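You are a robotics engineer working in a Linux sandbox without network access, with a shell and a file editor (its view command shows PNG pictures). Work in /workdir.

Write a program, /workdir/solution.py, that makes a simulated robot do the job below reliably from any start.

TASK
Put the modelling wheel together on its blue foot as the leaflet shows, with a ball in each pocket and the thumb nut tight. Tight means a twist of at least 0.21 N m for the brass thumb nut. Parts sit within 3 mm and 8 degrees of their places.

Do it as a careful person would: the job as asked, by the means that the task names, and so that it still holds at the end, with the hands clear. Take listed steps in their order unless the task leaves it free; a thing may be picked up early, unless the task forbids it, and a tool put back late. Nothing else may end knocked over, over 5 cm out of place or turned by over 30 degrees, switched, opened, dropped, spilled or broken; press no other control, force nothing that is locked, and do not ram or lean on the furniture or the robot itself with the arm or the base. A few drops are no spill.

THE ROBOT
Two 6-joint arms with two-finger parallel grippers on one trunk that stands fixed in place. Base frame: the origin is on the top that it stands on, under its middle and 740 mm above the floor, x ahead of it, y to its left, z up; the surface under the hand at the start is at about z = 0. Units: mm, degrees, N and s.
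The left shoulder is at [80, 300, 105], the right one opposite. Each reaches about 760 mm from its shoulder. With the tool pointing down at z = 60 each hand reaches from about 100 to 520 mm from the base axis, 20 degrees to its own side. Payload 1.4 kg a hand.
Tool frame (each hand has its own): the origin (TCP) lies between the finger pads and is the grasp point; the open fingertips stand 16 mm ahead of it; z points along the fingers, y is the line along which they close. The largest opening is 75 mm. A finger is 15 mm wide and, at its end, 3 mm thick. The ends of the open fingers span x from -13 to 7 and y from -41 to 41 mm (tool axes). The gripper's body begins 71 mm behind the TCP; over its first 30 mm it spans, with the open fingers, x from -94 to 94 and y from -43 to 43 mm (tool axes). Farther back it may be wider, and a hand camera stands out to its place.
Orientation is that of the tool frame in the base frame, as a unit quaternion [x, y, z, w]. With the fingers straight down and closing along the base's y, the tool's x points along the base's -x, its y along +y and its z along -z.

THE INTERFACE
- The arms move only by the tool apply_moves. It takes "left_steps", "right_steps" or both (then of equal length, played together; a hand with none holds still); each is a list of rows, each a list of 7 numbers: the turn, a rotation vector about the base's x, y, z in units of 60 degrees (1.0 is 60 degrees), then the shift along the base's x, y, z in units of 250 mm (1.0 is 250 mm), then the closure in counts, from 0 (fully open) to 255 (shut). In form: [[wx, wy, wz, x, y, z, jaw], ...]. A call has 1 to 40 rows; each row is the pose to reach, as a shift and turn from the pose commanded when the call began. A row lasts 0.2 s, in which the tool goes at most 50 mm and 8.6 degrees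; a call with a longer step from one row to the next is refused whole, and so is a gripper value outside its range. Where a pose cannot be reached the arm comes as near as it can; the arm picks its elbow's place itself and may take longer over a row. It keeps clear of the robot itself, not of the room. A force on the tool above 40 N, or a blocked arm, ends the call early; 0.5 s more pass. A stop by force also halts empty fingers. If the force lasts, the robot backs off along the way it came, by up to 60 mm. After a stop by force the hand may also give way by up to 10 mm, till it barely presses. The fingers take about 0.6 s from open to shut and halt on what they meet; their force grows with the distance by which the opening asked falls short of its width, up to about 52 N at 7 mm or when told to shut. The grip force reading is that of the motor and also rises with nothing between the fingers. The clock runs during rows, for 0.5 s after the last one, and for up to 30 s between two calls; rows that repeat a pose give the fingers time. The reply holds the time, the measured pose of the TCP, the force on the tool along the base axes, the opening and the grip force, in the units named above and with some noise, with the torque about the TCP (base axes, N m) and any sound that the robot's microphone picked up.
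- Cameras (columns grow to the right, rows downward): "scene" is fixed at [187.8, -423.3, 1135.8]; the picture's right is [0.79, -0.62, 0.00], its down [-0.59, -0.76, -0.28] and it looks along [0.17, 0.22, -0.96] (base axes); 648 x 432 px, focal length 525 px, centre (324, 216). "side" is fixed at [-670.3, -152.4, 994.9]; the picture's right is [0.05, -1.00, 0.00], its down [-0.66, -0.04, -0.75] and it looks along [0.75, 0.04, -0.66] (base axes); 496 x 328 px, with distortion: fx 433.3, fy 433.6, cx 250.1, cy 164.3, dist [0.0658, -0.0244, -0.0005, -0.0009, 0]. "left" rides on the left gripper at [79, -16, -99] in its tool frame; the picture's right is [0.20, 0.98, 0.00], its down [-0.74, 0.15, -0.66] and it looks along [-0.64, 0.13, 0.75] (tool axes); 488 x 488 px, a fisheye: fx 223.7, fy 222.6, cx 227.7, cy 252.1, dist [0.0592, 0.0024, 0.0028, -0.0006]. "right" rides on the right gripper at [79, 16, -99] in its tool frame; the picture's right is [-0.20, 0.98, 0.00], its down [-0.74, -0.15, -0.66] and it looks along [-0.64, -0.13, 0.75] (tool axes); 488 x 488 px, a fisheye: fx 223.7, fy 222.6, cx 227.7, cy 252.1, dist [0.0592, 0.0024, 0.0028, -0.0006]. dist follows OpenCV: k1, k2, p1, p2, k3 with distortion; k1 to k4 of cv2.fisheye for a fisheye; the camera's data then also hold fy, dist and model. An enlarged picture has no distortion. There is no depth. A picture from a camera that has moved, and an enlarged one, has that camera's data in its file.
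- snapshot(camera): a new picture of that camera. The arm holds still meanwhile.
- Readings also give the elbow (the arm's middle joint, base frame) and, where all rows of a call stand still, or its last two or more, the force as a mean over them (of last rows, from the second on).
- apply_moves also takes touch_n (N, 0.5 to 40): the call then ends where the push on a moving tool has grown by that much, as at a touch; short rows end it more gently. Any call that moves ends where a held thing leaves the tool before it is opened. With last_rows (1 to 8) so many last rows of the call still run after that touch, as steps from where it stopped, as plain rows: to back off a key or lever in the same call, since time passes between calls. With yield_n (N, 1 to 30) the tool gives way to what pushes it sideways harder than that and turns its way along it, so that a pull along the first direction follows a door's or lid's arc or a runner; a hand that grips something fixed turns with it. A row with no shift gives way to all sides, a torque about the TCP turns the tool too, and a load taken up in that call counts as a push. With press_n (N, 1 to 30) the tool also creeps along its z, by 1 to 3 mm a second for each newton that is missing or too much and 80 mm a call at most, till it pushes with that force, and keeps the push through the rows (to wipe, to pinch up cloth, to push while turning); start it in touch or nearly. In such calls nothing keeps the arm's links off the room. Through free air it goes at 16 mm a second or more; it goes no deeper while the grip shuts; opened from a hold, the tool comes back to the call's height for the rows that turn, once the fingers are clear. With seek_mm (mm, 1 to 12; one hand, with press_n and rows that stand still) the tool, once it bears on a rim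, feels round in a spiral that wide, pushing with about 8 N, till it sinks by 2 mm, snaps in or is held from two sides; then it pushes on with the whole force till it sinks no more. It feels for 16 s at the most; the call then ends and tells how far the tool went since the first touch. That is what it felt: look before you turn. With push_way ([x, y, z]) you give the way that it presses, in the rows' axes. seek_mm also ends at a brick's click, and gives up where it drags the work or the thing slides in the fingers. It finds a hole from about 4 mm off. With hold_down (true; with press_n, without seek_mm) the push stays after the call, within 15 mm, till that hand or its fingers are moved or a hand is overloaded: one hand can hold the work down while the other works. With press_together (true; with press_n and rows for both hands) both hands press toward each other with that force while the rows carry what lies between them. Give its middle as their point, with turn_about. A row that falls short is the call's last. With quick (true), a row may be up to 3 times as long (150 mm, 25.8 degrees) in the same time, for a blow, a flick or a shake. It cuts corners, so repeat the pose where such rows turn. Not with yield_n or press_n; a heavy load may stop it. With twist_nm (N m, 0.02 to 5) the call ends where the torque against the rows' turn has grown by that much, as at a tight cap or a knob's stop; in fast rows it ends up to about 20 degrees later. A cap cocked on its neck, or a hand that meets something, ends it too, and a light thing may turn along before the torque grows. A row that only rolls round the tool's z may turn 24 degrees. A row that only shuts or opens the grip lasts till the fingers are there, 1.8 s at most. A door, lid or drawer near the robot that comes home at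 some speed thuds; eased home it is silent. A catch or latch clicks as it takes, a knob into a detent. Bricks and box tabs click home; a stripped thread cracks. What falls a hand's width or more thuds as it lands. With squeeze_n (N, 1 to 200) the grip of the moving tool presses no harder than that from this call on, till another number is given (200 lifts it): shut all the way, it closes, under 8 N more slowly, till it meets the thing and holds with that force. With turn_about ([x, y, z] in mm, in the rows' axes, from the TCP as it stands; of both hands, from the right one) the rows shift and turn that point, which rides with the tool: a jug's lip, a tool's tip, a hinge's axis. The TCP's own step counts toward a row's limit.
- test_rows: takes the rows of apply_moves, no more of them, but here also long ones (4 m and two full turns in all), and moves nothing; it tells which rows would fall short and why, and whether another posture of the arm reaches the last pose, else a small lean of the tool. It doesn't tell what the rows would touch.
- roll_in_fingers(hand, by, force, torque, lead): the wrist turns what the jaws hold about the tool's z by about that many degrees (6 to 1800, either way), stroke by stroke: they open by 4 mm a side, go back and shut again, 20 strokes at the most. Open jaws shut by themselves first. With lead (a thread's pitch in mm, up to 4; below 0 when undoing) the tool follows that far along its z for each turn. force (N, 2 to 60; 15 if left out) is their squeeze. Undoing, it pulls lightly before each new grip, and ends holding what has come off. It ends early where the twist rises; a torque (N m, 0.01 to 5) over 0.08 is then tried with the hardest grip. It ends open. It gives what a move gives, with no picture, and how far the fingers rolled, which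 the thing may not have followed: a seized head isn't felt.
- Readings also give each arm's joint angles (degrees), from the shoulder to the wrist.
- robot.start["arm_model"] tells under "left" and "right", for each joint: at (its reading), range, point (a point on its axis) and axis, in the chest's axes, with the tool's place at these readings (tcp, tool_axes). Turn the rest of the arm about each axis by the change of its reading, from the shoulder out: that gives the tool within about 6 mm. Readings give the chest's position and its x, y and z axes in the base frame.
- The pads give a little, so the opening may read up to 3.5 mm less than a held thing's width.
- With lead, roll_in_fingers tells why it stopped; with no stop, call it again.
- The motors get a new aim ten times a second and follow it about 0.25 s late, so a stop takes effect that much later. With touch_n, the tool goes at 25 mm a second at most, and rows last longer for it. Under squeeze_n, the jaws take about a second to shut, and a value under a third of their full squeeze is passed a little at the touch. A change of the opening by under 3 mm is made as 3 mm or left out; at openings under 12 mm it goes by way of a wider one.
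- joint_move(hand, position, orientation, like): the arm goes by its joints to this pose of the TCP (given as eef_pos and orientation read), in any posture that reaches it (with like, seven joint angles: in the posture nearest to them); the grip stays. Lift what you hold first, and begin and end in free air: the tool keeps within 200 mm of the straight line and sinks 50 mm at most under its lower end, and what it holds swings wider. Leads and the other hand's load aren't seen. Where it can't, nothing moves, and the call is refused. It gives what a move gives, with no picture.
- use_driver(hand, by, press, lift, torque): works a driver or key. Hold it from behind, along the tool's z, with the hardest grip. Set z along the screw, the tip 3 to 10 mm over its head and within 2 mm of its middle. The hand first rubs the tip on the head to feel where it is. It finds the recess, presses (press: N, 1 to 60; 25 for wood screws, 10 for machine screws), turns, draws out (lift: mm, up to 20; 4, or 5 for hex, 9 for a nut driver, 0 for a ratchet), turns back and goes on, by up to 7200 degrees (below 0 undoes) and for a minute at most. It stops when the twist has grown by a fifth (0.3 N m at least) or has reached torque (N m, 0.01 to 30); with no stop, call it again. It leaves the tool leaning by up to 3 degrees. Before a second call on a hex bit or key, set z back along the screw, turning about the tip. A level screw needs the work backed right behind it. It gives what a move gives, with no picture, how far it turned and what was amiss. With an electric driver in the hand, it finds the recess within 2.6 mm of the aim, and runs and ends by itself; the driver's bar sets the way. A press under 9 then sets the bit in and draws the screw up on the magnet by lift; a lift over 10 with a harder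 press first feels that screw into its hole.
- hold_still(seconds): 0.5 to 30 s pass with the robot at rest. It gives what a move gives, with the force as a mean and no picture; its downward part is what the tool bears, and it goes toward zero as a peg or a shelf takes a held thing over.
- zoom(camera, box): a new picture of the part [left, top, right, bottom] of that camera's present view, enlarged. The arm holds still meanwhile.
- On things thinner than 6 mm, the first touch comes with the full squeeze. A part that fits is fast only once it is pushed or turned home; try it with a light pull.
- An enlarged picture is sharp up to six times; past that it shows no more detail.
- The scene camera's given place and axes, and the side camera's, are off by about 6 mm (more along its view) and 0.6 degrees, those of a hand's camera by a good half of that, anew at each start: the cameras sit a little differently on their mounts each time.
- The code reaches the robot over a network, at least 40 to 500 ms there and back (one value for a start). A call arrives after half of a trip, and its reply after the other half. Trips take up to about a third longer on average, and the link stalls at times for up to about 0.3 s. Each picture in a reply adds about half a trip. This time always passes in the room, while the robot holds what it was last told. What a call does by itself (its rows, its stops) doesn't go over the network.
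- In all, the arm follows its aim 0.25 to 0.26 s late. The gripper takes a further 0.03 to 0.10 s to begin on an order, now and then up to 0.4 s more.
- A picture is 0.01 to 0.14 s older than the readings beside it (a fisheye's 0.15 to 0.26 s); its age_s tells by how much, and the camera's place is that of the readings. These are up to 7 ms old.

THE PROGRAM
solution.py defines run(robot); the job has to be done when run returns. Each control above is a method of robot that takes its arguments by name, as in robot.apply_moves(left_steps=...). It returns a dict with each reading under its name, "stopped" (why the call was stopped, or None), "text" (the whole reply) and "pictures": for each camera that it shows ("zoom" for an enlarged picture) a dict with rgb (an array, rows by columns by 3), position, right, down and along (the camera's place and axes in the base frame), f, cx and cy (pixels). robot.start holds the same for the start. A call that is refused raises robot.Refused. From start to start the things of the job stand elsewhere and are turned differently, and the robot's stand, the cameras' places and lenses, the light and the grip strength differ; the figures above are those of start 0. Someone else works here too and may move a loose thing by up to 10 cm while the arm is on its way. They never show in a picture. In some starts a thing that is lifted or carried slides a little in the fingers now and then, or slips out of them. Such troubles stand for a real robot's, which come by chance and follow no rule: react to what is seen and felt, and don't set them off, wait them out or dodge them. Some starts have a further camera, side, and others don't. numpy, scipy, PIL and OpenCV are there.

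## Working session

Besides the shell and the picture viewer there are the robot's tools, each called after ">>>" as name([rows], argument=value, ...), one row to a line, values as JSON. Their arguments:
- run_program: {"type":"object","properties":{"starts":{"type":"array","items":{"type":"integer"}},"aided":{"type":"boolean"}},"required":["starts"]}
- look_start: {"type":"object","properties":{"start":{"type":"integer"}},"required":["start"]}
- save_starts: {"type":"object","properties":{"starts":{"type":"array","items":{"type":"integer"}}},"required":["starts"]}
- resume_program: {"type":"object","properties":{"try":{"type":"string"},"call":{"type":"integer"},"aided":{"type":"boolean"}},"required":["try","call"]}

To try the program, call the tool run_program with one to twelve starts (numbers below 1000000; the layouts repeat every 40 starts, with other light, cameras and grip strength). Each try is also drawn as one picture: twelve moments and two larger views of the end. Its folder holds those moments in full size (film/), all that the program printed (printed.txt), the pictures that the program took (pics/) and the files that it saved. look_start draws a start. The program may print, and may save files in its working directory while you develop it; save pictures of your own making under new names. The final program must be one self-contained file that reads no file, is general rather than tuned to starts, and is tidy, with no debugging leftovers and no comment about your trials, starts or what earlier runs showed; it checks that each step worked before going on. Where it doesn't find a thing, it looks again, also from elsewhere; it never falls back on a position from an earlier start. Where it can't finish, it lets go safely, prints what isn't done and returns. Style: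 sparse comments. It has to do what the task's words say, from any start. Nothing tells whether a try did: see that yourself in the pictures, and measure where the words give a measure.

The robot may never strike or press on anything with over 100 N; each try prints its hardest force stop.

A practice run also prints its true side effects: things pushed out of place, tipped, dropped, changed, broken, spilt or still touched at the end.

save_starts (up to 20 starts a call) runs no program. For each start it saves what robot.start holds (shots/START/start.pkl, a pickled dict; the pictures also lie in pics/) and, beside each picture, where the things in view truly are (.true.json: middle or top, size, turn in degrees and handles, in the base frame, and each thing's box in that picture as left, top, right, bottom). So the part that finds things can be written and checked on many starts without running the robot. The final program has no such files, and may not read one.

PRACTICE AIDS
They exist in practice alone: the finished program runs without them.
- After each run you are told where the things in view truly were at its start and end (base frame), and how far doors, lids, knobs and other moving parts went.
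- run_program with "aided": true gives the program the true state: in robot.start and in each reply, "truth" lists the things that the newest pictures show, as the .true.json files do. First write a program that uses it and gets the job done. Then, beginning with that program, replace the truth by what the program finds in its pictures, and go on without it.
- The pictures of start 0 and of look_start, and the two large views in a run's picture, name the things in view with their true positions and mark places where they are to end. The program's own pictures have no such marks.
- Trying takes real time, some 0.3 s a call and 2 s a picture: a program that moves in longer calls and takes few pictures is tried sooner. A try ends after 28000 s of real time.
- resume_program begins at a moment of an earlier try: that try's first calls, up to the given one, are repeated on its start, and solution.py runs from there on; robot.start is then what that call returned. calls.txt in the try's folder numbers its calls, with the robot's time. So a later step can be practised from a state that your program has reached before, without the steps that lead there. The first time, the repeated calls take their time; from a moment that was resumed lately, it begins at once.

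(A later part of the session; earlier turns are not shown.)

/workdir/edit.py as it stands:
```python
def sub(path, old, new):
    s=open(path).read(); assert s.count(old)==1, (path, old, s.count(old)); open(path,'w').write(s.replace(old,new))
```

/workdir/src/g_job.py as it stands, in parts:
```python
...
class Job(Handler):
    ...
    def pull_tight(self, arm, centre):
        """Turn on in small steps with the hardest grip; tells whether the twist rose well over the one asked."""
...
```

```bash
cd /workdir && cmp solution.py tmp/solution_v1.py && echo same; wc -l solution.py src/*.py; cat final.sh; ls runs | tail -8
```

```text
same
  1958 solution.py
   172 src/a_base.py
   310 src/b_vision.py
   283 src/c_arm.py
   274 src/d_world.py
   290 src/e_rig.py
   182 src/f_plan.py
   452 src/g_job.py
  3921 total
#!/bin/bash
cat src/*.py | grep -v '^\s*LOG' > solution.py
python - <<'P'
import ast,re,collections
s=open('solution.py').read(); t=ast.parse(s)
print(len(s.splitlines()),'lines; long:',[i+1 for i,l in enumerate(s.splitlines()) if len(l)>120])
words=collections.Counter(re.findall(r'\w+',s))
names={n.name for n in ast.walk(t) if isinstance(n,(ast.FunctionDef,ast.ClassDef))}|{n.id for n in ast.walk(t) if isinstance(n,ast.Name) and isinstance(n.ctx,ast.Store)}|{n.attr for n in ast.walk(t) if isinstance(n,ast.Attribute) and isinstance(n.ctx,ast.Store)}|{n.arg for n in ast.walk(t) if isinstance(n,ast.arg)}
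print('unused:',[n for n in names if words[n]<2])
for f in ast.walk(t):
    if isinstance(f,ast.FunctionDef):
        load={n.id for n in ast.walk(f) if isinstance(n,ast.Name) and isinstance(n.ctx,ast.Load)}
        st={n.id for n in ast.walk(f) if isinstance(n,ast.Name) and isinstance(n.ctx,ast.Store)}|{a.arg for a in f.args.args}
        if st-load-{'_','self'}: print(f.name,st-load-{'_','self'})
P
032_start26
032_start62
032_start65
032_start66
032_start67
032_start68
032_start69
033_start21
```

```bash
cd /workdir && grep -n "pull_tight" -r src; cat src/g_job.py
```

```text
src/g_job.py:322:    def pull_tight(self, arm, centre):
src/g_job.py:353:                self.tight, snug = self.pull_tight(arm, centre), False


# ---------------------------------------------------------------- taking parts and putting them down

class Handler(Planner):
    def __init__(self, robot):
        super().__init__(robot)
        self.lost_at = BENCH

    def use(self, arm):
        self.park(self.other(arm))
        self.get_to_know(arm)

    def on_spindle(self, camera, kind):
        """The pose of a part on the spindle, at whatever height; None if it is not there."""
        part, travel = Thing(kind, pose(self.wheel.p + UP * SEAT[kind])), SPINDLE_TOP - SEAT[kind]
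        hulls = part.shape.hulls(part.T, 14) + part.shape.hulls(shifted(part.T, travel * UP))
        view = camera.view(np.vstack(hulls), self.covers(camera))
        guesses = [part.T @ pose(R=turn("z", a)) for a in range(0, 60 if kind == "cage" else 1, 6)]
        shifts = np.vstack([spread(4, part.shape.grain) + UP * h for h in np.arange(0, travel + 2, 2)])
        fits = search(view, part.shape, guesses, shifts, [2, 2, 4, 2, 2, 8], 8, True)
        LOG_SPINDLE(view, part, fits)
        there = fits and belief(view, part, fits[0]) > 0.5 and norm((fits[0].p - part.p)[:2]) < 7
        return fits[0].T if there else None

    def threaded(self, thing):
        return thing is not self.wheel and norm((thing.p - self.wheel.p)[:2]) < 12

    def forget(self, thing):
        self.world.things.remove(thing)
        self.mirages.append(thing)
        self.lost_at = thing.p

    def measure(self, arm, thing, span):
        seen = self.on_spindle(arm, thing.kind) if self.threaded(thing) else self.look(arm, thing, span)
        if seen is None:
            if thing is not self.wheel:
                self.forget(thing)
            raise Trouble(f"the {thing.kind} is not where it was")
        return seen

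    def draw_near(self, top):
        """Slide the top closer by its knob when it stands too far off for a good grasp."""
        plan, planned = self.plan_pinch(top), top.T
        if not plan:
            raise Trouble("the top is out of reach", 4)
        arm, inward = plan.arm, unit(MOUNT[plan.arm.name] - top.p)
        self.use(arm)
        self.go(arm, arm.joints(shifted(plan.T, 45 * (UP + inward))), plan.opening)
        T = shifted(plan.T, (self.measure(arm, top, 16) - planned)[:3, 3] + 8 * UP)
        if apart(T, plan.T)[0] < 16:
            arm.settle(shifted(T, 15 * inward + 10 * UP), 3)
            arm.settle(T, 1.5)
            arm.shut(20)
            arm.shift(70 * inward, 6)
            arm.open(plan.opening)
            top.T, top.mark = shifted(top.T, 60 * inward), None
            arm.shift(60 * UP + 20 * inward)
            self.measure(arm, top, 25)

    def approach(self, thing):
        """Hover over a thing until a close look bears the planned grasp out; gives it with the thing's pose."""
        for _ in range(8):
            if thing.kind == "top" and min(norm(mount - thing.p) for mount in MOUNT.values()) > 670:
                self.draw_near(thing)
                continue
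            plan, planned = self.plan(thing), thing.T
            if plan and plan.arm not in self.known_arms:
                self.use(plan.arm)
                continue
            self.failed.append(plan or Choice(T=planned))
            if not plan:
                raise Trouble(f"there is no way to take the {thing.kind}", 2)
            arm, crowding = plan.arm, self.crowding(plan, HOVER)
            self.use(arm)
            self.go(arm, arm.joints(shifted(plan.T, HOVER * UP)), plan.opening)
            seen = self.measure(arm, thing, 26 if thing.kind in RINGS else 16)
            plan.T = carried(plan.T, planned, seen)
            if alike(seen, planned, 8) and self.crowding(plan, HOVER) < crowding + 1.5:
                return plan, seen
            self.failed.pop()
        raise Trouble(f"the {thing.kind} does not stay in its place")

    def take(self, thing):
        plan, first = self.approach(thing)
        arm = plan.arm
        rise = UP * (9 + max(hull[:, 2].max() for hull in thing.shape.hulls(first)) - apply(plan.T, PAD)[2])
        arm.line(shifted(plan.T, rise))
        seen = first if thing.shape.sphere else self.measure(arm, thing, 6)
        if not alike(seen, first, 10):
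            raise Trouble(f"the {thing.kind} lies otherwise than it seemed")
        T = carried(plan.T, first, seen)
        arm.settle(shifted(T, rise), 1.5, 2)
        for _ in range(3):
            arm.line(T, 5, touch_n=10)
            if arm.tool[2, 3] < T[2, 3] + 4:
                break
        else:
            raise Trouble(f"the fingers did not get down to the {thing.kind}")
        arm.settle(T, 1.0)
        arm.shut()
        if abs(arm.opening + 1 - GRIPS[thing.kind][0]) > 4:
            if arm.opening < 3 and thing.kind in RINGS:
                self.forget(thing)
            arm.open(max(plan.opening, arm.opening + 8))
            raise Trouble(f"the {thing.kind} was missed")
        self.world.things.remove(thing)
        self.failed.pop()
        arm.held, arm.grip = thing, inv(T) @ seen
        arm.shift(UP * (ABOVE - thing.p[2] if self.threaded(thing) else 30), 8)
        return arm

    def check_grip(self, arm):
        """Measure how the part lies in the fingers now."""
        thing, T = arm.held, arm.tool @ arm.grip
        if arm.opening < GRIPS[thing.kind][0] - 9:
            raise Trouble(f"the {thing.kind} slipped out")
        view = arm.view(np.vstack(thing.shape.hulls(T, 16)), self.covers(arm, thing))
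        wobble = 0.01 if thing.shape.sphere else 4
        shifts = spread(10, thing.shape.grain)[:, [0, 2, 1]] @ arm.tool[:3, :3].T
        for tilts in ([0], range(-30, 31, 4)):
            guesses = [arm.tool @ pose(PAD, turn("y", a)) @ pose(-PAD) @ arm.grip for a in tilts]
            fits = search(view, thing.shape, guesses, shifts, [3, 3, 3, wobble, wobble, 5], 5, True)
            if fits and fits[0].quality > 0.6:
                arm.grip = inv(arm.tool) @ fits[0].T
            if thing.shape.sphere or fits and fits[0].quality > 0.75:
                break
        LOG_GRIP(view, arm, T, fits)

    def let_go(self, arm, rise):
        arm.open(GRIPS[arm.held.kind][0] + 9)
        arm.held, self.lost_at = None, arm.tool[:3, 3]
        arm.shift(rise * UP)

    def set_down(self, arm):
        thing = arm.held
        plan = self.onto_table(arm, thing.kind, arm.grip, thing.p)
        if not plan:
            raise Trouble(f"there is no place to put the {thing.kind} down")
        self.go(arm, arm.joints(shifted(plan.T, 25 * UP)))
        if not arm.line(shifted(plan.T, 5 * UP), 5, touch_n=7):
            arm.line(shifted(plan.T, -0.5 * UP), 2, touch_n=5)
        T = plan.T @ arm.grip @ (thing.shape.flip if self.upside_down else pose())
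        on_edge, self.upside_down = tilt_of(T) > 75 and not thing.shape.sphere, False
        self.let_go(arm, 40)
        self.world.things.append(Thing(thing.kind, T if on_edge else pose(plan.style)))

    def fetch(self, kind):
        """Get a part into a hand that can put it on the wheel, by way of the table if need be."""
        arm = next((arm for arm in self.arms if arm.held), None)
        for _ in range(4):
            if arm is None:
                self.park(self.other(self.main))
                if not self.world.all(kind) and not self.find({kind: 1}, self.lost_at, 450):
                    raise Trouble(f"no {kind} was found", 7)
                arm = self.take(min(self.world.all(kind), key=self.difficulty))
            self.check_grip(arm)
            if not self.needs_relay(arm, kind, arm.grip, arm.held.p)[0]:
                return arm
            self.set_down(arm)
            arm = None
        raise Trouble(f"no good grip on the {kind} was found")

    def withdraw(self, arm):
        """After a mishap: find out whether the hand still holds its part, and lift it clear."""
        if arm.held:
            arm.shut()
            if arm.opening < GRIPS[arm.held.kind][0] - 9:
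                arm.held, self.lost_at = None, arm.tool[:3, 3]
        lowest = apply(arm.tool, arm.hand_points(arm.opening, arm.load()))[:, 2].min()
        for rise in np.arange(ABOVE - lowest, 3, -10):
            if slack(arm.joints(shifted(arm.tool, rise * UP))).min() > 0:
                arm.shift(rise * UP, 8)
                return


# ---------------------------------------------------------------- the job

ORDER = ("cage", "ball", "plate", "collar", "nut", "top")
MISHAPS = (Trouble, ValueError, RuntimeError, cv2.error)
NUT_GRIP = inv(grasp("nut", 1.5, 0, 0))
SHOULDER, THREAD_START, THREAD_PITCH = 67.0, 83.0, 1.25


class Job(Handler):
    def __init__(self, robot):
        super().__init__(robot)
        self.fitted, self.tight = [], False

    def find_room(self):
        """Until the wall is known the arms only draw in and turn toward the middle."""
        for turns in ((0, 0), (35, 0), (0, -35)):
            for arm, q, more in zip(self.arms, self.first_postures, turns):
                self.go(arm, folded(arm, np.degrees(q[0]) + more))
            if any(self.sweep(camera, {"leaflet": 1}, BENCH, 620) for camera in self.cameras):
                break
        if not self.find({"leaflet": 1}, BENCH, 620):
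            raise Trouble("the leaflet was not found", 5)
        self.find_wall()

    def survey(self):
        if not self.world.wall:
            self.find_room()
        for arm in self.arms:
            self.park(arm)
        self.look(self.cameras[0], self.world.one("leaflet"), 110)
        self.find_wall()
        if not self.find({"board": 1, "foot": 1}, BENCH, 620):
            raise Trouble("the foot or the board of parts was not found", 7)
        self.find({"plate": 1, "top": 1, "cage": 1}, self.wheel.p, 700)
        self.lost_at = self.world.one("board").p
        self.find({"nut": 1, "collar": 1, "ball": 6}, self.lost_at, 440)

    def restack(self, kind=None, on=True):
        """Record that a part is, or is not, on the wheel."""
        self.fitted = [k for k in self.fitted if k != kind] + [kind] * bool(kind and on)
        self.wheel.shape, self.wheel.mark = stack(self.fitted, self.pockets, self.filled), None
        self.wheel.T = pose(self.wheel.p)

    def lookout(self, arm, T):
        """The posture nearest a pose from which the hand's camera sees a good share of the wheel."""
        for least, d in itertools.product((0.45, 0.3, 0.15), sorted(spread(190, 24), key=norm)):
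            q = within_limits(arm.joints(shifted(T, d + UP * min(norm(d), 8))))
            if self.sees(arm, self.wheel, q) > least and self.room(arm, [q], arm.opening, arm.load()).min() > 6:
                return q
        raise Trouble("the wheel cannot be seen")

    def stand_over_wheel(self):
        arm, heading, height = self.main, bearing(self.main.name, self.wheel.p), self.wheel.shape.height
        self.use(arm)
        T = pose(self.wheel.p + turn("z", heading) @ [25, 0, height + 42], tool_axes(heading, (height - 75) / 3))
        self.go(arm, self.lookout(arm, T), 75)

    def look_at_pockets(self, camera):
        """Measure the pockets' places and see which are filled; gives the places as this picture has them."""
        cage = Thing("cage", pose(self.wheel.p + UP * SEAT["cage"], swing(POCKETS[0], self.pockets[0])))
        view = camera.view(np.vstack(cage.shape.hulls(cage.T, 20)), self.covers(camera))
        sure, fit = examine(view, cage, self.world.floor, 12, may_lean=False)
        if sure < 0.45:
            raise Trouble("the cage is not where it was")
        T = self.note(camera, view, cage, fit)
        states = np.array([read_pocket(view, T, centre) for centre in POCKETS])
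        self.filled = np.where(states < 0, self.filled, states > 0)
        self.pockets, self.wheel.T = (apply(T, POCKETS) - T[:3, 3]) * [1, 1, 0], pose(cage.p - UP * SEAT["cage"])
        self.restack()
        LOG('pockets', states)
        return apply(T, POCKETS)

    def drop_ball(self, arm):
        plan = self.onto_wheel(arm, "ball", arm.grip)
        self.go(arm, arm.joints(shifted(plan.T, 25 * UP)))
        pocket = self.look_at_pockets(arm)[plan.style]
        if self.filled[plan.style]:
            raise Trouble("the pocket is taken")
        self.check_grip(arm)
        ball, pad = apply(plan.T @ arm.grip, 10 * UP), apply(plan.T, PAD)
        T = shifted(plan.T, pocket + 14 * UP - [ball[0], ball[1], min(ball[2], pad[2])])
        arm.line(shifted(T, 5 * UP), 6)
        arm.settle(shifted(T, 5 * UP), 1.8, 2)
        arm.settle(T, 1.0, 1)
        self.let_go(arm, 34)
        self.filled[plan.style] = True
        self.look_at_pockets(arm)
        if not self.filled[plan.style]:
            raise Trouble("the ball missed its pocket")

    def over_wheel(self, arm):
        """Bring the held part just above the spindle; gives the tool's pose for each height of the part."""
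        kind = arm.held.kind
        plan = self.onto_wheel(arm, kind, arm.grip)
        spin = (plan.T @ arm.grip)[:3, :3]
        self.go(arm, self.lookout(arm, shifted(plan.T, UP * (ABOVE - SEAT[kind]))))
        wheel = self.measure(arm, self.wheel, 12)

        def at(z):
            return carried(pose(UP * z, spin), pose(), wheel) @ inv(arm.grip)

        self.check_grip(arm)
        self.go(arm, arm.joints(at(ABOVE)))
        arm.line(at(SPINDLE_TOP + 4), 4)
        if self.sees(arm, self.wheel) > (0.3 if kind == "top" else 0.15):
            wheel = self.measure(arm, self.wheel, 6)
        self.check_grip(arm)
        arm.settle(at(SPINDLE_TOP + 2.5), 0.6)
        return at

    def slide_on(self, arm):
        """Lower the part past the spindle's tip and its shoulder; where it catches, lift it and aim a little aside."""
        kind, at = arm.held.kind, self.over_wheel(arm)
        stages = [(ledge - 7, ledge - 3.7) for ledge in (SPINDLE_TOP, SHOULDER) if ledge > SEAT[kind] + 10]
        stages.append((SEAT[kind] - 0.5, SEAT[kind] + 3.5))
        for goal, passed in [(THREAD_START - 2, THREAD_START + 2.2)] if kind == "nut" else stages:
            for tries, offset in enumerate(np.vstack([np.zeros((3, 3)), ring(1.2, 0, 4), ring(2.2, 0, 7)])):
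                if tries:
                    height = goal + arm.tool[2, 3] - at(goal)[2, 3]
                    arm.shift(6 * UP)
                    arm.settle(shifted(at(height + 4.5), offset))
                arm.line(shifted(at(goal), offset), 4, touch_n=7)
                LOG('lower', goal, arm.tool[:3, 3] - at(goal)[:3, 3])
                if arm.tool[2, 3] < at(passed)[2, 3]:
                    break
            else:
                raise Trouble(f"the {kind} does not slide onto the spindle")
        self.restack(kind)
        self.let_go(arm, 25 if kind == "nut" else 48)

    def take_off(self, kind, T):
        self.restack(kind, False)
        self.world.things.append(Thing(kind, T))
        self.take(self.world.things[-1])

    def turning_range(self, centre):
        """The widest run of spins, clockwise, through which the hand can turn the nut."""
        spins = np.arange(360, -361, -8)
        qs = [self.main.joints(pose(centre, turn("z", a)) @ inv(NUT_GRIP)) for a in spins]
        free = (self.room(self.main, qs, 42, steep=4).min(1) > 3) & [slack(q).min() > 3 for q in qs]
        spins = max(np.split(spins, np.flatnonzero(~free)), key=len)[1:]
        if len(spins) < 8:
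            raise Trouble("there is no room to turn the nut")
        return spins

    def pull_tight(self, arm, centre):
        """Turn on in small steps with the hardest grip; tells whether the twist rose well over the one asked."""
        arm.shut()
        twists = [0.0]
        while len(twists) < (24 if max(twists) > 0.1 else 8):
            step = turn("z", -2 if twists[-1] > 0.16 else -3)
            arm.follow([pose(centre, step) @ pose(-centre) @ arm.tool], rest=2)
            twists.append((arm.read("wrist_torque") + np.cross(arm.tool[:3, 3] - centre, arm.read("force")) / 1000)[2])
            LOG('twist', twists[-1])
            if twists[-1] > 0.42 or sum(twist > 0.28 for twist in twists) >= 4:
                return True
        return False

    def tighten(self):
        arm, centre = self.main, self.wheel.p + UP * THREAD_START
        spins, heights, snug = self.turning_range(self.wheel.p + UP * SEAT["nut"]), [], False

        def at(spin, sink=0.0):
            return pose(centre - UP * sink, turn("z", spin)) @ inv(NUT_GRIP)

        self.upside_down = False
        self.use(arm)
        self.go(arm, arm.joints(at(spins[0], -24)), 42)
        while len(heights) < 8 or heights[-8] - heights[-1] > 0.8:
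            nut = self.on_spindle(arm, "nut")
            if nut is None:
                raise Trouble("the nut is not on the spindle")
            centre = nut[:3, 3]
            heights.append(centre[2] - self.wheel.p[2])
            arm.settle(at(spins[0]), 1.0)
            if (snug or len(heights) > 2 and heights[-3] - heights[-1] < 0.4) and heights[-1] < SEAT["nut"] + 2:
                self.tight, snug = self.pull_tight(arm, centre), False
            else:
                arm.shut(35)
                push = 1.0 if heights[-1] > THREAD_START - 1.5 else 0.0
                snug = arm.follow([at(a, push + (spins[0] - a) / 360 * THREAD_PITCH) for a in spins[1:]], twist_nm=0.15)
            arm.open(42)
            if self.tight:
                arm.shift(30 * UP)
                return
            here = np.argmin([apart(arm.tool, at(a))[1] for a in spins])
            arm.follow([at(a) for a in spins[here:0:-2]] + [at(spins[0])], quick=True)
        # a nut that is upside down drops over the thread and spins freely
        arm.shift(30 * UP)
        self.upside_down = heights[-1] < SEAT["nut"] + 2
        self.take_off("nut", nut)
        raise Trouble("the nut does not screw down", 2)

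    def verify(self, kind):
        self.stand_over_wheel()
        if kind == "ball":
            self.look_at_pockets(self.main)
            if not self.filled.all():
                raise Trouble("a pocket is empty")
            return
        T = self.on_spindle(self.main, kind)
        if T is None or abs(T[2, 3] - self.wheel.p[2] - SEAT[kind]) > 2.5 or tilt_of(T) > 5:
            if kind == "nut":
                self.tight = False
            elif T is not None:
                self.take_off(kind, T)
            raise Trouble(f"the {kind} does not sit in its place")
        if kind == "cage":
            self.look_at_pockets(self.main)

    def take_stock(self, kind):
        """After a mishap: clear the view and see where everything is now."""
        scene = self.cameras[0]
        for arm in self.arms:
            self.withdraw(arm)
            self.park(arm)
        if kind in self.fitted:
            self.review(self.wheel)
            self.restack(kind, self.on_spindle(scene, kind) is not None)
        for thing in [thing for thing in self.world.things if thing.kind != "leaflet"]:
            self.review(thing)
        held = any(arm.held for arm in self.arms)
        if kind == "ball":
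            self.look_at_pockets(scene)
        elif not held and self.on_spindle(scene, kind) is not None:
            self.world.things = [thing for thing in self.world.things if thing.kind != kind]
            self.restack(kind)
        for atop in (False, True):
            self.sweep(scene, {kind: self.lacking(kind) - held}, self.lost_at, 150 if atop else 300, atop=atop)

    def lacking(self, kind):
        return 6 - self.filled.sum() if kind == "ball" else int(kind not in self.fitted)

    def add(self, kind):
        while self.lacking(kind):
            (self.drop_ball if kind == "ball" else self.slide_on)(self.fetch(kind))
        if kind == "nut" and not self.tight:
            self.tighten()
        self.verify(kind)

    def persist(self, step, kind=None):
        """Go on with a step after each mishap, from what is found then, until patience runs out."""
        mishaps = 0
        while True:
            try:
                return step(kind) if kind else step()
            except MISHAPS as trouble:
                mishaps += getattr(trouble, "weight", 2)
                if mishaps > (24 if kind == "ball" else 14):
                    raise Trouble(str(trouble)) from None
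            for _ in range(3 if kind else 0):
                with contextlib.suppress(*MISHAPS):
                    self.take_stock(kind)
                    break

    def clear_hands(self):
        for arm in self.arms:
            for step in (self.withdraw, self.set_down, self.park):
                try:
                    if arm.held or step != self.set_down:
                        step(arm)
                except MISHAPS as trouble:
                    print(f"While clearing the {arm.name} hand: {trouble}")


def run(robot):
    job, todo = Job(robot), list(ORDER)
    try:
        job.persist(job.survey)
        while todo:
            job.persist(job.add, todo[0])
            todo.pop(0)
        print("The wheel is assembled and the nut is tight.")
    except Trouble as trouble:
        print(f"Not done: {', '.join(todo)} ({trouble}).")
    job.clear_hands()
```

```bash
cd /workdir && cat > ed1.py <<'P'
from edit import sub
p='src/g_job.py'
sub(p,'''        self.fitted, self.tight = [], False
''','''        self.fitted, self.twist = [], None
''')
sub(p,'''        """Turn on in small steps with the hardest grip; tells whether the twist rose well over the one asked."""''',
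'''        """Turn on in small steps with the hardest grip; gives the twist once it is well over the one asked."""''')
sub(p,'''                return True
        return False

    def tighten''','''                return max(twists)
        return None

    def tighten''')
sub(p,'self.tight, snug = self.pull_tight(arm, centre), False','self.twist, snug = self.pull_tight(arm, centre), False')
sub(p,'''            if self.tight:
''','''            if self.twist:
''')
sub(p,'''                self.tight = False
''','''                self.twist = None
''')
sub(p,'and not self.tight:','and not self.twist:')
sub(p,'''print("The wheel is assembled and the nut is tight.")''','''print(f"The wheel is assembled; the twist on the nut read {job.twist:.2f} N m.")''')
P
python ed1.py; grep -n "\.tight\b" src/*.py; grep -n "\.twist\b" src/*.py; ./final.sh; diff solution.py tmp/solution_v1.py; cp solution.py tmp/solution_v2.py
```

```text
src/g_job.py:188:        self.fitted, self.twist = [], None
src/g_job.py:353:                self.twist, snug = self.pull_tight(arm, centre), False
src/g_job.py:359:            if self.twist:
src/g_job.py:380:                self.twist = None
src/g_job.py:413:        if kind == "nut" and not self.twist:
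src/g_job.py:449:        print(f"The wheel is assembled; the twist on the nut read {job.twist:.2f} N m.")
1958 lines; long: []
unused: ['__bool__', '__lt__']
eye {'q'}
motions {'q'}
1697c1697
<         self.fitted, self.twist = [], None
---
>         self.fitted, self.tight = [], False
1830c1830
<         """Turn on in small steps with the hardest grip; gives the twist once it is well over the one asked."""
---
>         """Turn on in small steps with the hardest grip; tells whether the twist rose well over the one asked."""
1838,1839c1838,1839
<                 return max(twists)
<         return None
---
>                 return True
>         return False
1859c1859
<                 self.twist, snug = self.pull_tight(arm, centre), False
---
>                 self.tight, snug = self.pull_tight(arm, centre), False
1865c1865
<             if self.twist:
---
>             if self.tight:
1886c1886
<                 self.twist = None
---
>                 self.tight = False
1919c1919
<         if kind == "nut" and not self.twist:
---
>         if kind == "nut" and not self.tight:
1955c1955
<         print(f"The wheel is assembled; the twist on the nut read {job.twist:.2f} N m.")
---
>         print("The wheel is assembled and the nut is tight.")
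```

>>> run_program(starts=[30,31,32,33,34,35,36,37,38,39])

```text
start 30: the program ran to its end; ended at 735 s after 381 calls; force stops 0; side effects: none; picture: runs/034_start30/film.png
truly, at the start (base frame, mm): brass ball cage middle [432.0, 155.0, 24.0], turned -91.0 degrees; steel ball middle [399.0, -82.0, 10.0], turned 11.0 degrees; steel ball middle [388.0, -19.0, 10.0], turned 37.0 degrees; steel ball middle [410.0, -235.0, 10.0], turned 166.0 degrees; steel ball middle [191.0, 44.0, 24.0], turned -14.0 degrees; steel ball middle [190.0, -46.0, 10.0], turned -125.0 degrees; steel ball middle [424.0, -143.0, 10.0], turned -44.0 degrees; aluminium turning plate middle [270.0, -387.0, 12.0], turned 107.0 degrees; steel collar middle [221.0, 82.0, 19.0], turned -124.0 degrees; round plywood top middle [499.0, -568.0, 48.0], turned 101.0 degrees; brass thumb nut middle [272.0, 26.0, 20.0], turned -155.0 degrees; iron wheel foot middle [280.0, -180.0, 44.0], turned -90.0 degrees; bearing board middle [319.0, 128.0, 13.0], turned -104.0 degrees; leaflet middle [622.0, -183.0, 133.0], turned -95.0 degrees
truly, at the end (base frame, mm): brass ball cage middle [280.0, -180.0, 32.0], turned -111.0 degrees; steel ball middle [274.0, -136.0, 32.0], turned 37.0 degrees; steel ball middle [240.0, -164.0, 32.0], turned -41.0 degrees; steel ball middle [315.0, -152.0, 32.0], turned 177.0 degrees; steel ball middle [246.0, -207.0, 32.0], turned -53.0 degrees; steel ball middle [287.0, -224.0, 32.0], turned -174.0 degrees; steel ball middle [321.0, -196.0, 32.0], turned -80.0 degrees; aluminium turning plate middle [280.0, -180.0, 54.0], turned 138.0 degrees; steel collar middle [280.0, -180.0, 70.0], turned 164.0 degrees; round plywood top middle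 [280.0, -180.0, 97.0], turned 160.0 degrees; brass thumb nut middle [280.0, -180.0, 81.0], turned 147.0 degrees; iron wheel foot middle [280.0, -180.0, 44.0], turned -90.0 degrees
The wheel is assembled; the twist on the nut read 0.37 N m.

start 31: the program ran to its end; ended at 809 s after 452 calls; force stops 0; side effects: none; picture: runs/034_start31/film.png
truly, at the start (base frame, mm): brass ball cage middle [308.0, 55.0, 24.0], turned -48.0 degrees; steel ball middle [131.0, 119.0, 24.0], turned 102.0 degrees; steel ball middle [138.0, -35.0, 10.0], turned 62.0 degrees; steel ball middle [341.0, 150.0, 10.0], turned -180.0 degrees; steel ball middle [255.0, 200.0, 24.0], turned 26.0 degrees; steel ball middle [393.0, 3.0, 10.0], turned -141.0 degrees; steel ball middle [72.0, 72.0, 24.0], turned -12.0 degrees; aluminium turning plate middle [511.0, -249.0, 12.0], turned 144.0 degrees; steel collar middle [330.0, 225.0, 5.0], turned -27.0 degrees; round plywood top middle [796.0, -328.0, 48.0], turned 90.0 degrees; brass thumb nut middle [44.0, -157.0, 6.0], turned -140.0 degrees; iron wheel foot middle [325.0, -141.0, 44.0], turned -45.0 degrees; bearing board middle [209.0, 99.0, 13.0], turned -45.0 degrees; leaflet middle [582.0, 102.0, 133.0], turned -48.0 degrees
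truly, at the end (base frame, mm): brass ball cage middle [326.0, -141.0, 32.0], turned -82.0 degrees; steel ball middle [299.0, -106.0, 32.0], turned 87.0 degrees; steel ball middle [352.0, -176.0, 32.0], turned 151.0 degrees; steel ball middle [282.0, -147.0, 32.0], turned -52.0 degrees; steel ball middle [369.0, -135.0, 32.0], turned -158.0 degrees; steel ball middle [309.0, -182.0, 32.0], turned -110.0 degrees; aluminium turning plate middle [325.0, -142.0, 54.0], turned 143.0 degrees; steel collar middle [325.0, -141.0, 70.0], turned -64.0 degrees; round plywood top middle [326.0, -141.0, 97.0], turned 116.0 degrees; brass thumb nut middle [325.0, -141.0, 81.0], turned -112.0 degrees; bearing board middle [208.0, 99.0, 13.0], turned -45.0 degrees; iron wheel foot middle [325.0, -141.0, 44.0], turned -45.0 degrees
The wheel is assembled; the twist on the nut read 0.40 N m.

start 32: the program ran to its end; ended at 763 s after 387 calls; force stops 0; side effects: none; picture: runs/034_start32/film.png
truly, at the start (base frame, mm): brass ball cage middle [458.0, -240.0, 10.0], turned -2.0 degrees; steel ball middle [386.0, 0.0, 24.0], turned 33.0 degrees; steel ball middle [367.0, 131.0, 10.0], turned 159.0 degrees; steel ball middle [418.0, -111.0, 24.0], turned -100.0 degrees; steel ball middle [360.0, 78.0, 24.0], turned -84.0 degrees; steel ball middle [224.0, 44.0, 10.0], turned 94.0 degrees; steel ball middle [458.0, 70.0, 24.0], turned -159.0 degrees; aluminium turning plate middle [129.0, -481.0, 12.0], turned -143.0 degrees; steel collar middle [190.0, 126.0, 5.0], turned 176.0 degrees; round plywood top middle [536.0, -630.0, 48.0], turned -113.0 degrees; brass thumb nut middle [347.0, -131.0, 20.0], turned 57.0 degrees; iron wheel foot middle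 [280.0, -280.0, 44.0], turned -90.0 degrees; leaflet middle [649.0, -238.0, 133.0], turned -92.0 degrees; bearing board middle [368.0, -28.0, 13.0], turned -90.0 degrees
truly, at the end (base frame, mm): brass ball cage middle [280.0, -280.0, 32.0], turned -24.0 degrees; steel ball middle [306.0, -316.0, 32.0], turned -2.0 degrees; steel ball middle [237.0, -284.0, 32.0], turned 102.0 degrees; steel ball middle [325.0, -276.0, 32.0], turned -124.0 degrees; steel ball middle [262.0, -321.0, 32.0], turned -179.0 degrees; steel ball middle [299.0, -240.0, 32.0], turned 68.0 degrees; steel ball middle [255.0, -244.0, 32.0], turned 152.0 degrees; aluminium turning plate middle [280.0, -280.0, 54.0], turned -104.0 degrees; steel collar middle [280.0, -280.0, 70.0], turned 71.0 degrees; round plywood top middle [280.0, -279.0, 97.0], turned -75.0 degrees; brass thumb nut middle [280.0, -280.0, 81.0], turned 3.0 degrees; iron wheel foot middle [280.0, -280.0, 44.0], turned -90.0 degrees; clay slip tub middle [260.0, 780.0, 54.0], turned -90.0 degrees
The wheel is assembled; the twist on the nut read 0.47 N m.

start 33: the program ran to its end; ended at 706 s after 413 calls; force stops 0; side effects: none; picture: runs/034_start33/film.png
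truly, at the start (base frame, mm): brass ball cage middle [339.0, 35.0, 24.0], turned -45.0 degrees; steel ball middle [106.0, 48.0, 10.0], turned 4.0 degrees; steel ball middle [519.0, -88.0, 10.0], turned -65.0 degrees; steel ball middle [269.0, 139.0, 24.0], turned 37.0 degrees; steel ball middle [361.0, -85.0, 10.0], turned 111.0 degrees; steel ball middle [148.0, 107.0, 10.0], turned -1.0 degrees; steel ball middle [200.0, -161.0, 10.0], turned -55.0 degrees; aluminium turning plate middle [375.0, -459.0, 12.0], turned 79.0 degrees; steel collar middle [304.0, -99.0, 19.0], turned -164.0 degrees; round plywood top middle [735.0, -451.0, 48.0], turned 78.0 degrees; brass thumb nut middle [197.0, -16.0, 20.0], turned 0.0 degrees; iron wheel foot middle [396.0, -212.0, 44.0], turned -45.0 degrees; bearing board middle [279.0, 28.0, 13.0], turned -45.0 degrees; leaflet middle [624.0, 40.0, 133.0], turned -48.0 degrees
truly, at the end (base frame, mm): brass ball cage middle [396.0, -212.0, 32.0], turned -80.0 degrees; steel ball middle [368.0, -177.0, 32.0], turned -82.0 degrees; steel ball middle [412.0, -171.0, 32.0], turned -114.0 degrees; steel ball middle [381.0, -253.0, 32.0], turned -37.0 degrees; steel ball middle [439.0, -205.0, 32.0], turned 135.0 degrees; steel ball middle [353.0, -219.0, 32.0], turned -89.0 degrees; steel ball middle [424.0, -246.0, 32.0], turned -50.0 degrees; aluminium turning plate middle [396.0, -212.0, 54.0], turned 117.0 degrees; steel collar middle [396.0, -212.0, 70.0], turned 146.0 degrees; round plywood top middle [396.0, -212.0, 97.0], turned 106.0 degrees; brass thumb nut middle [396.0, -212.0, 81.0], turned -82.0 degrees
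The wheel is assembled; the twist on the nut read 0.47 N m.

start 34: the program ran to its end; ended at 713 s after 387 calls; force stops 0; side effects: none; picture: runs/034_start34/film.png
truly, at the start (base frame, mm): brass ball cage middle [430.0, 30.0, 24.0], turned -87.0 degrees; steel ball middle [206.0, -68.0, 10.0], turned 142.0 degrees; steel ball middle [215.0, 148.0, 10.0], turned -145.0 degrees; steel ball middle [240.0, -297.0, 10.0], turned 173.0 degrees; steel ball middle [307.0, 242.0, 10.0], turned 137.0 degrees; steel ball middle [508.0, -89.0, 10.0], turned 103.0 degrees; steel ball middle [453.0, -82.0, 10.0], turned 36.0 degrees; aluminium turning plate middle [422.0, -374.0, 12.0], turned 166.0 degrees; steel collar middle [115.0, 0.0, 5.0], turned 62.0 degrees; round plywood top middle [281.0, -650.0, 48.0], turned 141.0 degrees; brass thumb nut middle [447.0, 189.0, 15.0], turned 165.0 degrees; iron wheel foot middle [280.0, -180.0, 44.0], turned -90.0 degrees; bearing board middle [381.0, 66.0, 13.0], turned -87.0 degrees; leaflet middle [656.0, -98.0, 133.0], turned -93.0 degrees
truly, at the end (base frame, mm): brass ball cage middle [280.0, -181.0, 32.0], turned -97.0 degrees; steel ball middle [306.0, -146.0, 32.0], turned 130.0 degrees; steel ball middle [254.0, -215.0, 32.0], turned 150.0 degrees; steel ball middle [323.0, -186.0, 32.0], turned 176.0 degrees; steel ball middle [236.0, -176.0, 32.0], turned 66.0 degrees; steel ball middle [263.0, -141.0, 32.0], turned 95.0 degrees; steel ball middle [297.0, -221.0, 32.0], turned 14.0 degrees; aluminium turning plate middle [280.0, -180.0, 54.0], turned -164.0 degrees; steel collar middle [280.0, -180.0, 70.0], turned -19.0 degrees; round plywood top middle [280.0, -179.0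, 97.0], turned -129.0 degrees; brass thumb nut middle [280.0, -180.0, 81.0], turned -75.0 degrees; iron wheel foot middle [280.0, -180.0, 44.0], turned -90.0 degrees; lid middle [260.0, 880.0, 106.0], turned -90.0 degrees; clay slip tub middle [260.0, 880.0, 54.0], turned -90.0 degrees
The wheel is assembled; the twist on the nut read 0.35 N m.

start 35: the program ran to its end; ended at 727 s after 407 calls; force stops 0; side effects: none; picture: runs/034_start35/film.png
truly, at the start (base frame, mm): brass ball cage middle [313.0, 7.0, 24.0], turned -42.0 degrees; steel ball middle [475.0, -92.0, 10.0], turned 110.0 degrees; steel ball middle [184.0, 16.0, 24.0], turned 36.0 degrees; steel ball middle [285.0, -107.0, 24.0], turned 62.0 degrees; steel ball middle [340.0, -173.0, 10.0], turned -157.0 degrees; steel ball middle [219.0, 103.0, 24.0], turned 134.0 degrees; steel ball middle [186.0, -175.0, 10.0], turned 98.0 degrees; aluminium turning plate middle [584.0, -412.0, 12.0], turned -53.0 degrees; steel collar middle [469.0, -164.0, 5.0], turned -157.0 degrees; round plywood top middle [781.0, -571.0, 48.0], turned -88.0 degrees; brass thumb nut middle [278.0, 122.0, 20.0], turned 32.0 degrees; iron wheel foot middle [396.0, -283.0, 44.0], turned -45.0 degrees; bearing board middle [254.0, -3.0, 13.0], turned -42.0 degrees; leaflet middle [644.0, -2.0, 133.0], turned -44.0 degrees
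truly, at the end (base frame, mm): brass ball cage middle [396.0, -283.0, 32.0], turned -95.0 degrees; steel ball middle [414.0, -323.0, 32.0], turned 103.0 degrees; steel ball middle [370.0, -318.0, 32.0], turned -58.0 degrees; steel ball middle [422.0, -247.0, 32.0], turned 7.0 degrees; steel ball middle [440.0, -287.0, 32.0], turned -140.0 degrees; steel ball middle [352.0, -278.0, 32.0], turned 48.0 degrees; steel ball middle [378.0, -242.0, 32.0], turned 27.0 degrees; aluminium turning plate middle [396.0, -283.0, 54.0], turned -50.0 degrees; steel collar middle [396.0, -283.0, 70.0], turned 161.0 degrees; round plywood top middle [396.0, -283.0, 97.0], turned -47.0 degrees; brass thumb nut middle [396.0, -283.0, 81.0], turned -52.0 degrees
The wheel is assembled; the twist on the nut read 0.42 N m.

start 36: the program ran to its end; ended at 1130 s after 503 calls; force stops 0; side effects: none; picture: runs/034_start36/film.png
truly, at the start (base frame, mm): brass ball cage middle [409.0, 24.0, 15.0], turned 41.0 degrees; steel ball middle [235.0, 98.0, 24.0], turned 112.0 degrees; steel ball middle [190.0, -147.0, 10.0], turned 87.0 degrees; steel ball middle [456.0, -95.0, 10.0], turned 55.0 degrees; steel ball middle [282.0, -94.0, 10.0], turned -127.0 degrees; steel ball middle [174.0, -21.0, 24.0], turned -92.0 degrees; steel ball middle [307.0, 49.0, 24.0], turned 56.0 degrees; aluminium turning plate middle [510.0, -324.0, 12.0], turned 55.0 degrees; steel collar middle [114.0, -115.0, 5.0], turned -120.0 degrees; round plywood top middle [770.0, -295.0, 48.0], turned -51.0 degrees; brass thumb nut middle [222.0, 154.0, 20.0], turned 125.0 degrees; iron wheel foot middle [361.0, -177.0, 44.0], turned -45.0 degrees; bearing board middle [244.0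, 64.0, 13.0], turned -45.0 degrees; leaflet middle [621.0, 90.0, 133.0], turned -45.0 degrees
truly, at the end (base frame, mm): brass ball cage middle [361.0, -176.0, 32.0], turned 41.0 degrees; steel ball middle [318.0, -184.0, 32.0], turned 60.0 degrees; steel ball middle [389.0, -210.0, 32.0], turned 67.0 degrees; steel ball middle [376.0, -135.0, 32.0], turned 70.0 degrees; steel ball middle [405.0, -168.0, 32.0], turned -135.0 degrees; steel ball middle [347.0, -218.0, 32.0], turned -137.0 degrees; steel ball middle [333.0, -143.0, 32.0], turned -29.0 degrees; aluminium turning plate middle [361.0, -176.0, 54.0], turned 57.0 degrees; round plywood top middle [361.0, -176.0, 97.0], turned -22.0 degrees; brass thumb nut middle [361.0, -177.0, 81.0], turned 52.0 degrees; bearing board middle [244.0, 64.0, 13.0], turned -45.0 degrees
The wheel is assembled; the twist on the nut read 0.43 N m.

start 37: the program ran to its end; ended at 623 s after 371 calls; force stops 0; side effects: none; picture: runs/034_start37/film.png
truly, at the start (base frame, mm): brass ball cage middle [415.0, 35.0, 24.0], turned -90.0 degrees; steel ball middle [192.0, 82.0, 10.0], turned 159.0 degrees; steel ball middle [197.0, 3.0, 10.0], turned -78.0 degrees; steel ball middle [479.0, -107.0, 10.0], turned -38.0 degrees; steel ball middle [415.0, -80.0, 10.0], turned 59.0 degrees; steel ball middle [274.0, 237.0, 10.0], turned -63.0 degrees; steel ball middle [320.0, 50.0, 22.0], turned -179.0 degrees; aluminium turning plate middle [354.0, -350.0, 12.0], turned -97.0 degrees; steel collar middle [191.0, 147.0, 5.0], turned 63.0 degrees; round plywood top middle [423.0, -602.0, 48.0], turned 0.0 degrees; brass thumb nut middle [251.0, 46.0, 20.0], turned -92.0 degrees; iron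 wheel foot middle [280.0, -180.0, 44.0], turned -90.0 degrees; bearing board middle [368.0, 72.0, 13.0], turned -90.0 degrees; leaflet middle [635.0, -152.0, 133.0], turned -92.0 degrees
truly, at the end (base frame, mm): brass ball cage middle [280.0, -180.0, 32.0], turned -111.0 degrees; steel ball middle [240.0, -164.0, 32.0], turned 173.0 degrees; steel ball middle [321.0, -196.0, 32.0], turned -114.0 degrees; steel ball middle [274.0, -137.0, 32.0], turned -34.0 degrees; steel ball middle [314.0, -153.0, 32.0], turned 55.0 degrees; steel ball middle [246.0, -207.0, 32.0], turned -88.0 degrees; steel ball middle [287.0, -223.0, 32.0], turned 123.0 degrees; aluminium turning plate middle [280.0, -180.0, 54.0], turned -65.0 degrees; steel collar middle [280.0, -180.0, 70.0], turned -6.0 degrees; round plywood top middle [280.0, -179.0, 97.0], turned 74.0 degrees; brass thumb nut middle [280.0, -180.0, 81.0], turned -159.0 degrees; lid middle [260.0, 880.0, 106.0], turned -90.0 degrees; clay slip tub middle [260.0, 880.0, 54.0], turned -90.0 degrees
The wheel is assembled; the twist on the nut read 0.45 N m.

start 38: the program ran to its end; ended at 735 s after 412 calls; force stops 0; side effects: none; picture: runs/034_start38/film.png
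truly, at the start (base frame, mm): brass ball cage middle [415.0, 35.0, 24.0], turned -90.0 degrees; steel ball middle [421.0, 306.0, 10.0], turned 8.0 degrees; steel ball middle [383.0, 218.0, 10.0], turned 96.0 degrees; steel ball middle [308.0, -27.0, 24.0], turned 104.0 degrees; steel ball middle [310.0, -75.0, 10.0], turned 111.0 degrees; steel ball middle [318.0, 143.0, 24.0], turned 124.0 degrees; steel ball middle [200.0, 167.0, 10.0], turned 46.0 degrees; aluminium turning plate middle [221.0, -350.0, 12.0], turned -95.0 degrees; steel collar middle [482.0, 144.0, 19.0], turned 116.0 degrees; round plywood top middle [386.0, -529.0, 48.0], turned 0.0 degrees; brass thumb nut middle [272.0, 213.0, 6.0], turned 177.0 degrees; iron wheel foot middle [280.0, -180.0, 44.0], turned -90.0 degrees; bearing board middle [368.0, 72.0, 13.0], turned -90.0 degrees; leaflet middle [622.0, -130.0, 133.0], turned -85.0 degrees
truly, at the end (base frame, mm): brass ball cage middle [280.0, -180.0, 32.0], turned -109.0 degrees; steel ball middle [247.0, -208.0, 32.0], turned -98.0 degrees; steel ball middle [240.0, -165.0, 32.0], turned 113.0 degrees; steel ball middle [322.0, -195.0, 32.0], turned 72.0 degrees; steel ball middle [314.0, -152.0, 32.0], turned 111.0 degrees; steel ball middle [273.0, -136.0, 32.0], turned 97.0 degrees; steel ball middle [288.0, -223.0, 32.0], turned -17.0 degrees; aluminium turning plate middle [280.0, -180.0, 54.0], turned -28.0 degrees; steel collar middle [280.0, -180.0, 70.0], turned 72.0 degrees; round plywood top middle [281.0, -179.0, 97.0], turned 59.0 degrees; brass thumb nut middle [280.0, -180.0, 81.0], turned 104.0 degrees; lid middle [260.0, 880.0, 106.0], turned -90.0 degrees; clay slip tub middle [260.0, 880.0, 54.0], turned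 -90.0 degrees; iron wheel foot middle [280.0, -180.0, 44.0], turned -90.0 degrees
The wheel is assembled; the twist on the nut read 0.37 N m.

start 39: the program ran to its end; ended at 626 s after 358 calls; force stops 0; side effects: none; picture: runs/034_start39/film.png
truly, at the start (base frame, mm): brass ball cage middle [439.0, -9.0, 24.0], turned -91.0 degrees; steel ball middle [445.0, -185.0, 10.0], turned 22.0 degrees; steel ball middle [449.0, 208.0, 10.0], turned -91.0 degrees; steel ball middle [365.0, 254.0, 10.0], turned -14.0 degrees; steel ball middle [397.0, -205.0, 10.0], turned 174.0 degrees; steel ball middle [179.0, -33.0, 10.0], turned 20.0 degrees; steel ball middle [416.0, -146.0, 10.0], turned -109.0 degrees; aluminium turning plate middle [346.0, -349.0, 12.0], turned -5.0 degrees; steel collar middle [425.0, 92.0, 19.0], turned -147.0 degrees; round plywood top middle [435.0, -609.0, 48.0], turned 138.0 degrees; brass thumb nut middle [197.0, 89.0, 6.0], turned 83.0 degrees; iron wheel foot middle [280.0, -180.0, 44.0], turned -90.0 degrees; leaflet middle [638.0, -222.0, 133.0], turned -93.0 degrees; bearing board middle [392.0, 29.0, 13.0], turned -91.0 degrees
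truly, at the end (base frame, mm): brass ball cage middle [280.0, -180.0, 32.0], turned -89.0 degrees; steel ball middle [303.0, -218.0, 32.0], turned 29.0 degrees; steel ball middle [258.0, -219.0, 32.0], turned -161.0 degrees; steel ball middle [236.0, -180.0, 32.0], turned -7.0 degrees; steel ball middle [325.0, -180.0, 32.0], turned -156.0 degrees; steel ball middle [258.0, -142.0, 32.0], turned -64.0 degrees; steel ball middle [302.0, -142.0, 32.0], turned -119.0 degrees; aluminium turning plate middle [280.0, -180.0, 54.0], turned 27.0 degrees; steel collar middle [280.0, -180.0, 70.0], turned -172.0 degrees; round plywood top middle [280.0, -179.0, 97.0], turned -148.0 degrees; brass thumb nut middle [280.0, -180.0, 81.0], turned 7.0 degrees; iron wheel foot middle [280.0, -180.0, 44.0], turned -90.0 degrees; lid middle [260.0, 880.0, 106.0], turned -90.0 degrees; clay slip tub middle [260.0, 880.0, 54.0], turned -90.0 degrees
The wheel is assembled; the twist on the nut read 0.43 N m.
```

```bash
cd /workdir; cat exp/scenezooms.py; python exp/scenezooms.py runs/034_* runs/031_*; ls runs/034_start31 runs/034_start31/film; cat mont.py
```

```text
import glob,json,sys
for r in sys.argv[1:]:
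    calls=[l.split() for l in open(f'{r}/calls.txt')]; z=[c for c in calls if c[3]=='zoom']
    pics=sorted(glob.glob(f'{r}/pics/*_zoom.json'),key=lambda f:int(f.split('/')[-1].split('_')[0]))
    n=[int(c[0]) for c,f in zip(z,pics) if json.load(open(f))['position'][2]>800]
    print(r,[a for a in n if a-1 not in n and a>12],len(calls))
runs/034_start30 [] 381
runs/034_start31 [222, 405] 452
runs/034_start32 [] 387
runs/034_start33 [46, 379] 413
runs/034_start34 [222] 387
runs/034_start35 [20, 203, 374] 407
runs/034_start36 [33, 48, 66, 91, 276, 312] 503
runs/034_start37 [] 371
runs/034_start38 [161] 412
runs/034_start39 [] 358
runs/031_start20 [] 366
runs/031_start21 [248, 380, 418] 568
runs/031_start22 [154] 390
runs/031_start23 [241] 413
runs/031_start24 [] 360
runs/031_start25 [] 390
runs/031_start26 [23] 477
runs/031_start27 [] 367
runs/031_start28 [] 416
runs/031_start29 [] 369
runs/034_start31:
calls.txt
film
film.png
pics
printed.txt
solution.py

runs/034_start31/film:
00_0s.png
01_34s.png
02_73s.png
03_103s.png
04_131s.png
05_170s.png
06_251s.png
07_321s.png
08_422s.png
09_525s.png
10_721s.png
11_809s.png
import sys
from PIL import Image, ImageDraw
def mont(files, out, cols=2, scale=1.0, label=True):
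    ims=[Image.open(f).convert('RGB') if isinstance(f,str) else Image.fromarray(f) for f in files]
    w=max(i.width for i in ims); h=max(i.height for i in ims)
    w=int(w*scale); h=int(h*scale)
    rows=(len(ims)+cols-1)//cols
    M=Image.new('RGB',(w*cols,h*rows))
    for k,i in enumerate(ims):
        j=i.resize((int(i.width*scale),int(i.height*scale)),Image.LANCZOS)
        if label and isinstance(files[k],str): ImageDraw.Draw(j).text((3,3),'/'.join(files[k].split('/')[-3:]),fill=(255,255,0))
        M.paste(j,((k%cols)*w,(k//cols)*h))
    M.save(out)
if __name__=='__main__':
    mont(sys.argv[4:],sys.argv[1],int(sys.argv[2]),float(sys.argv[3]))
```

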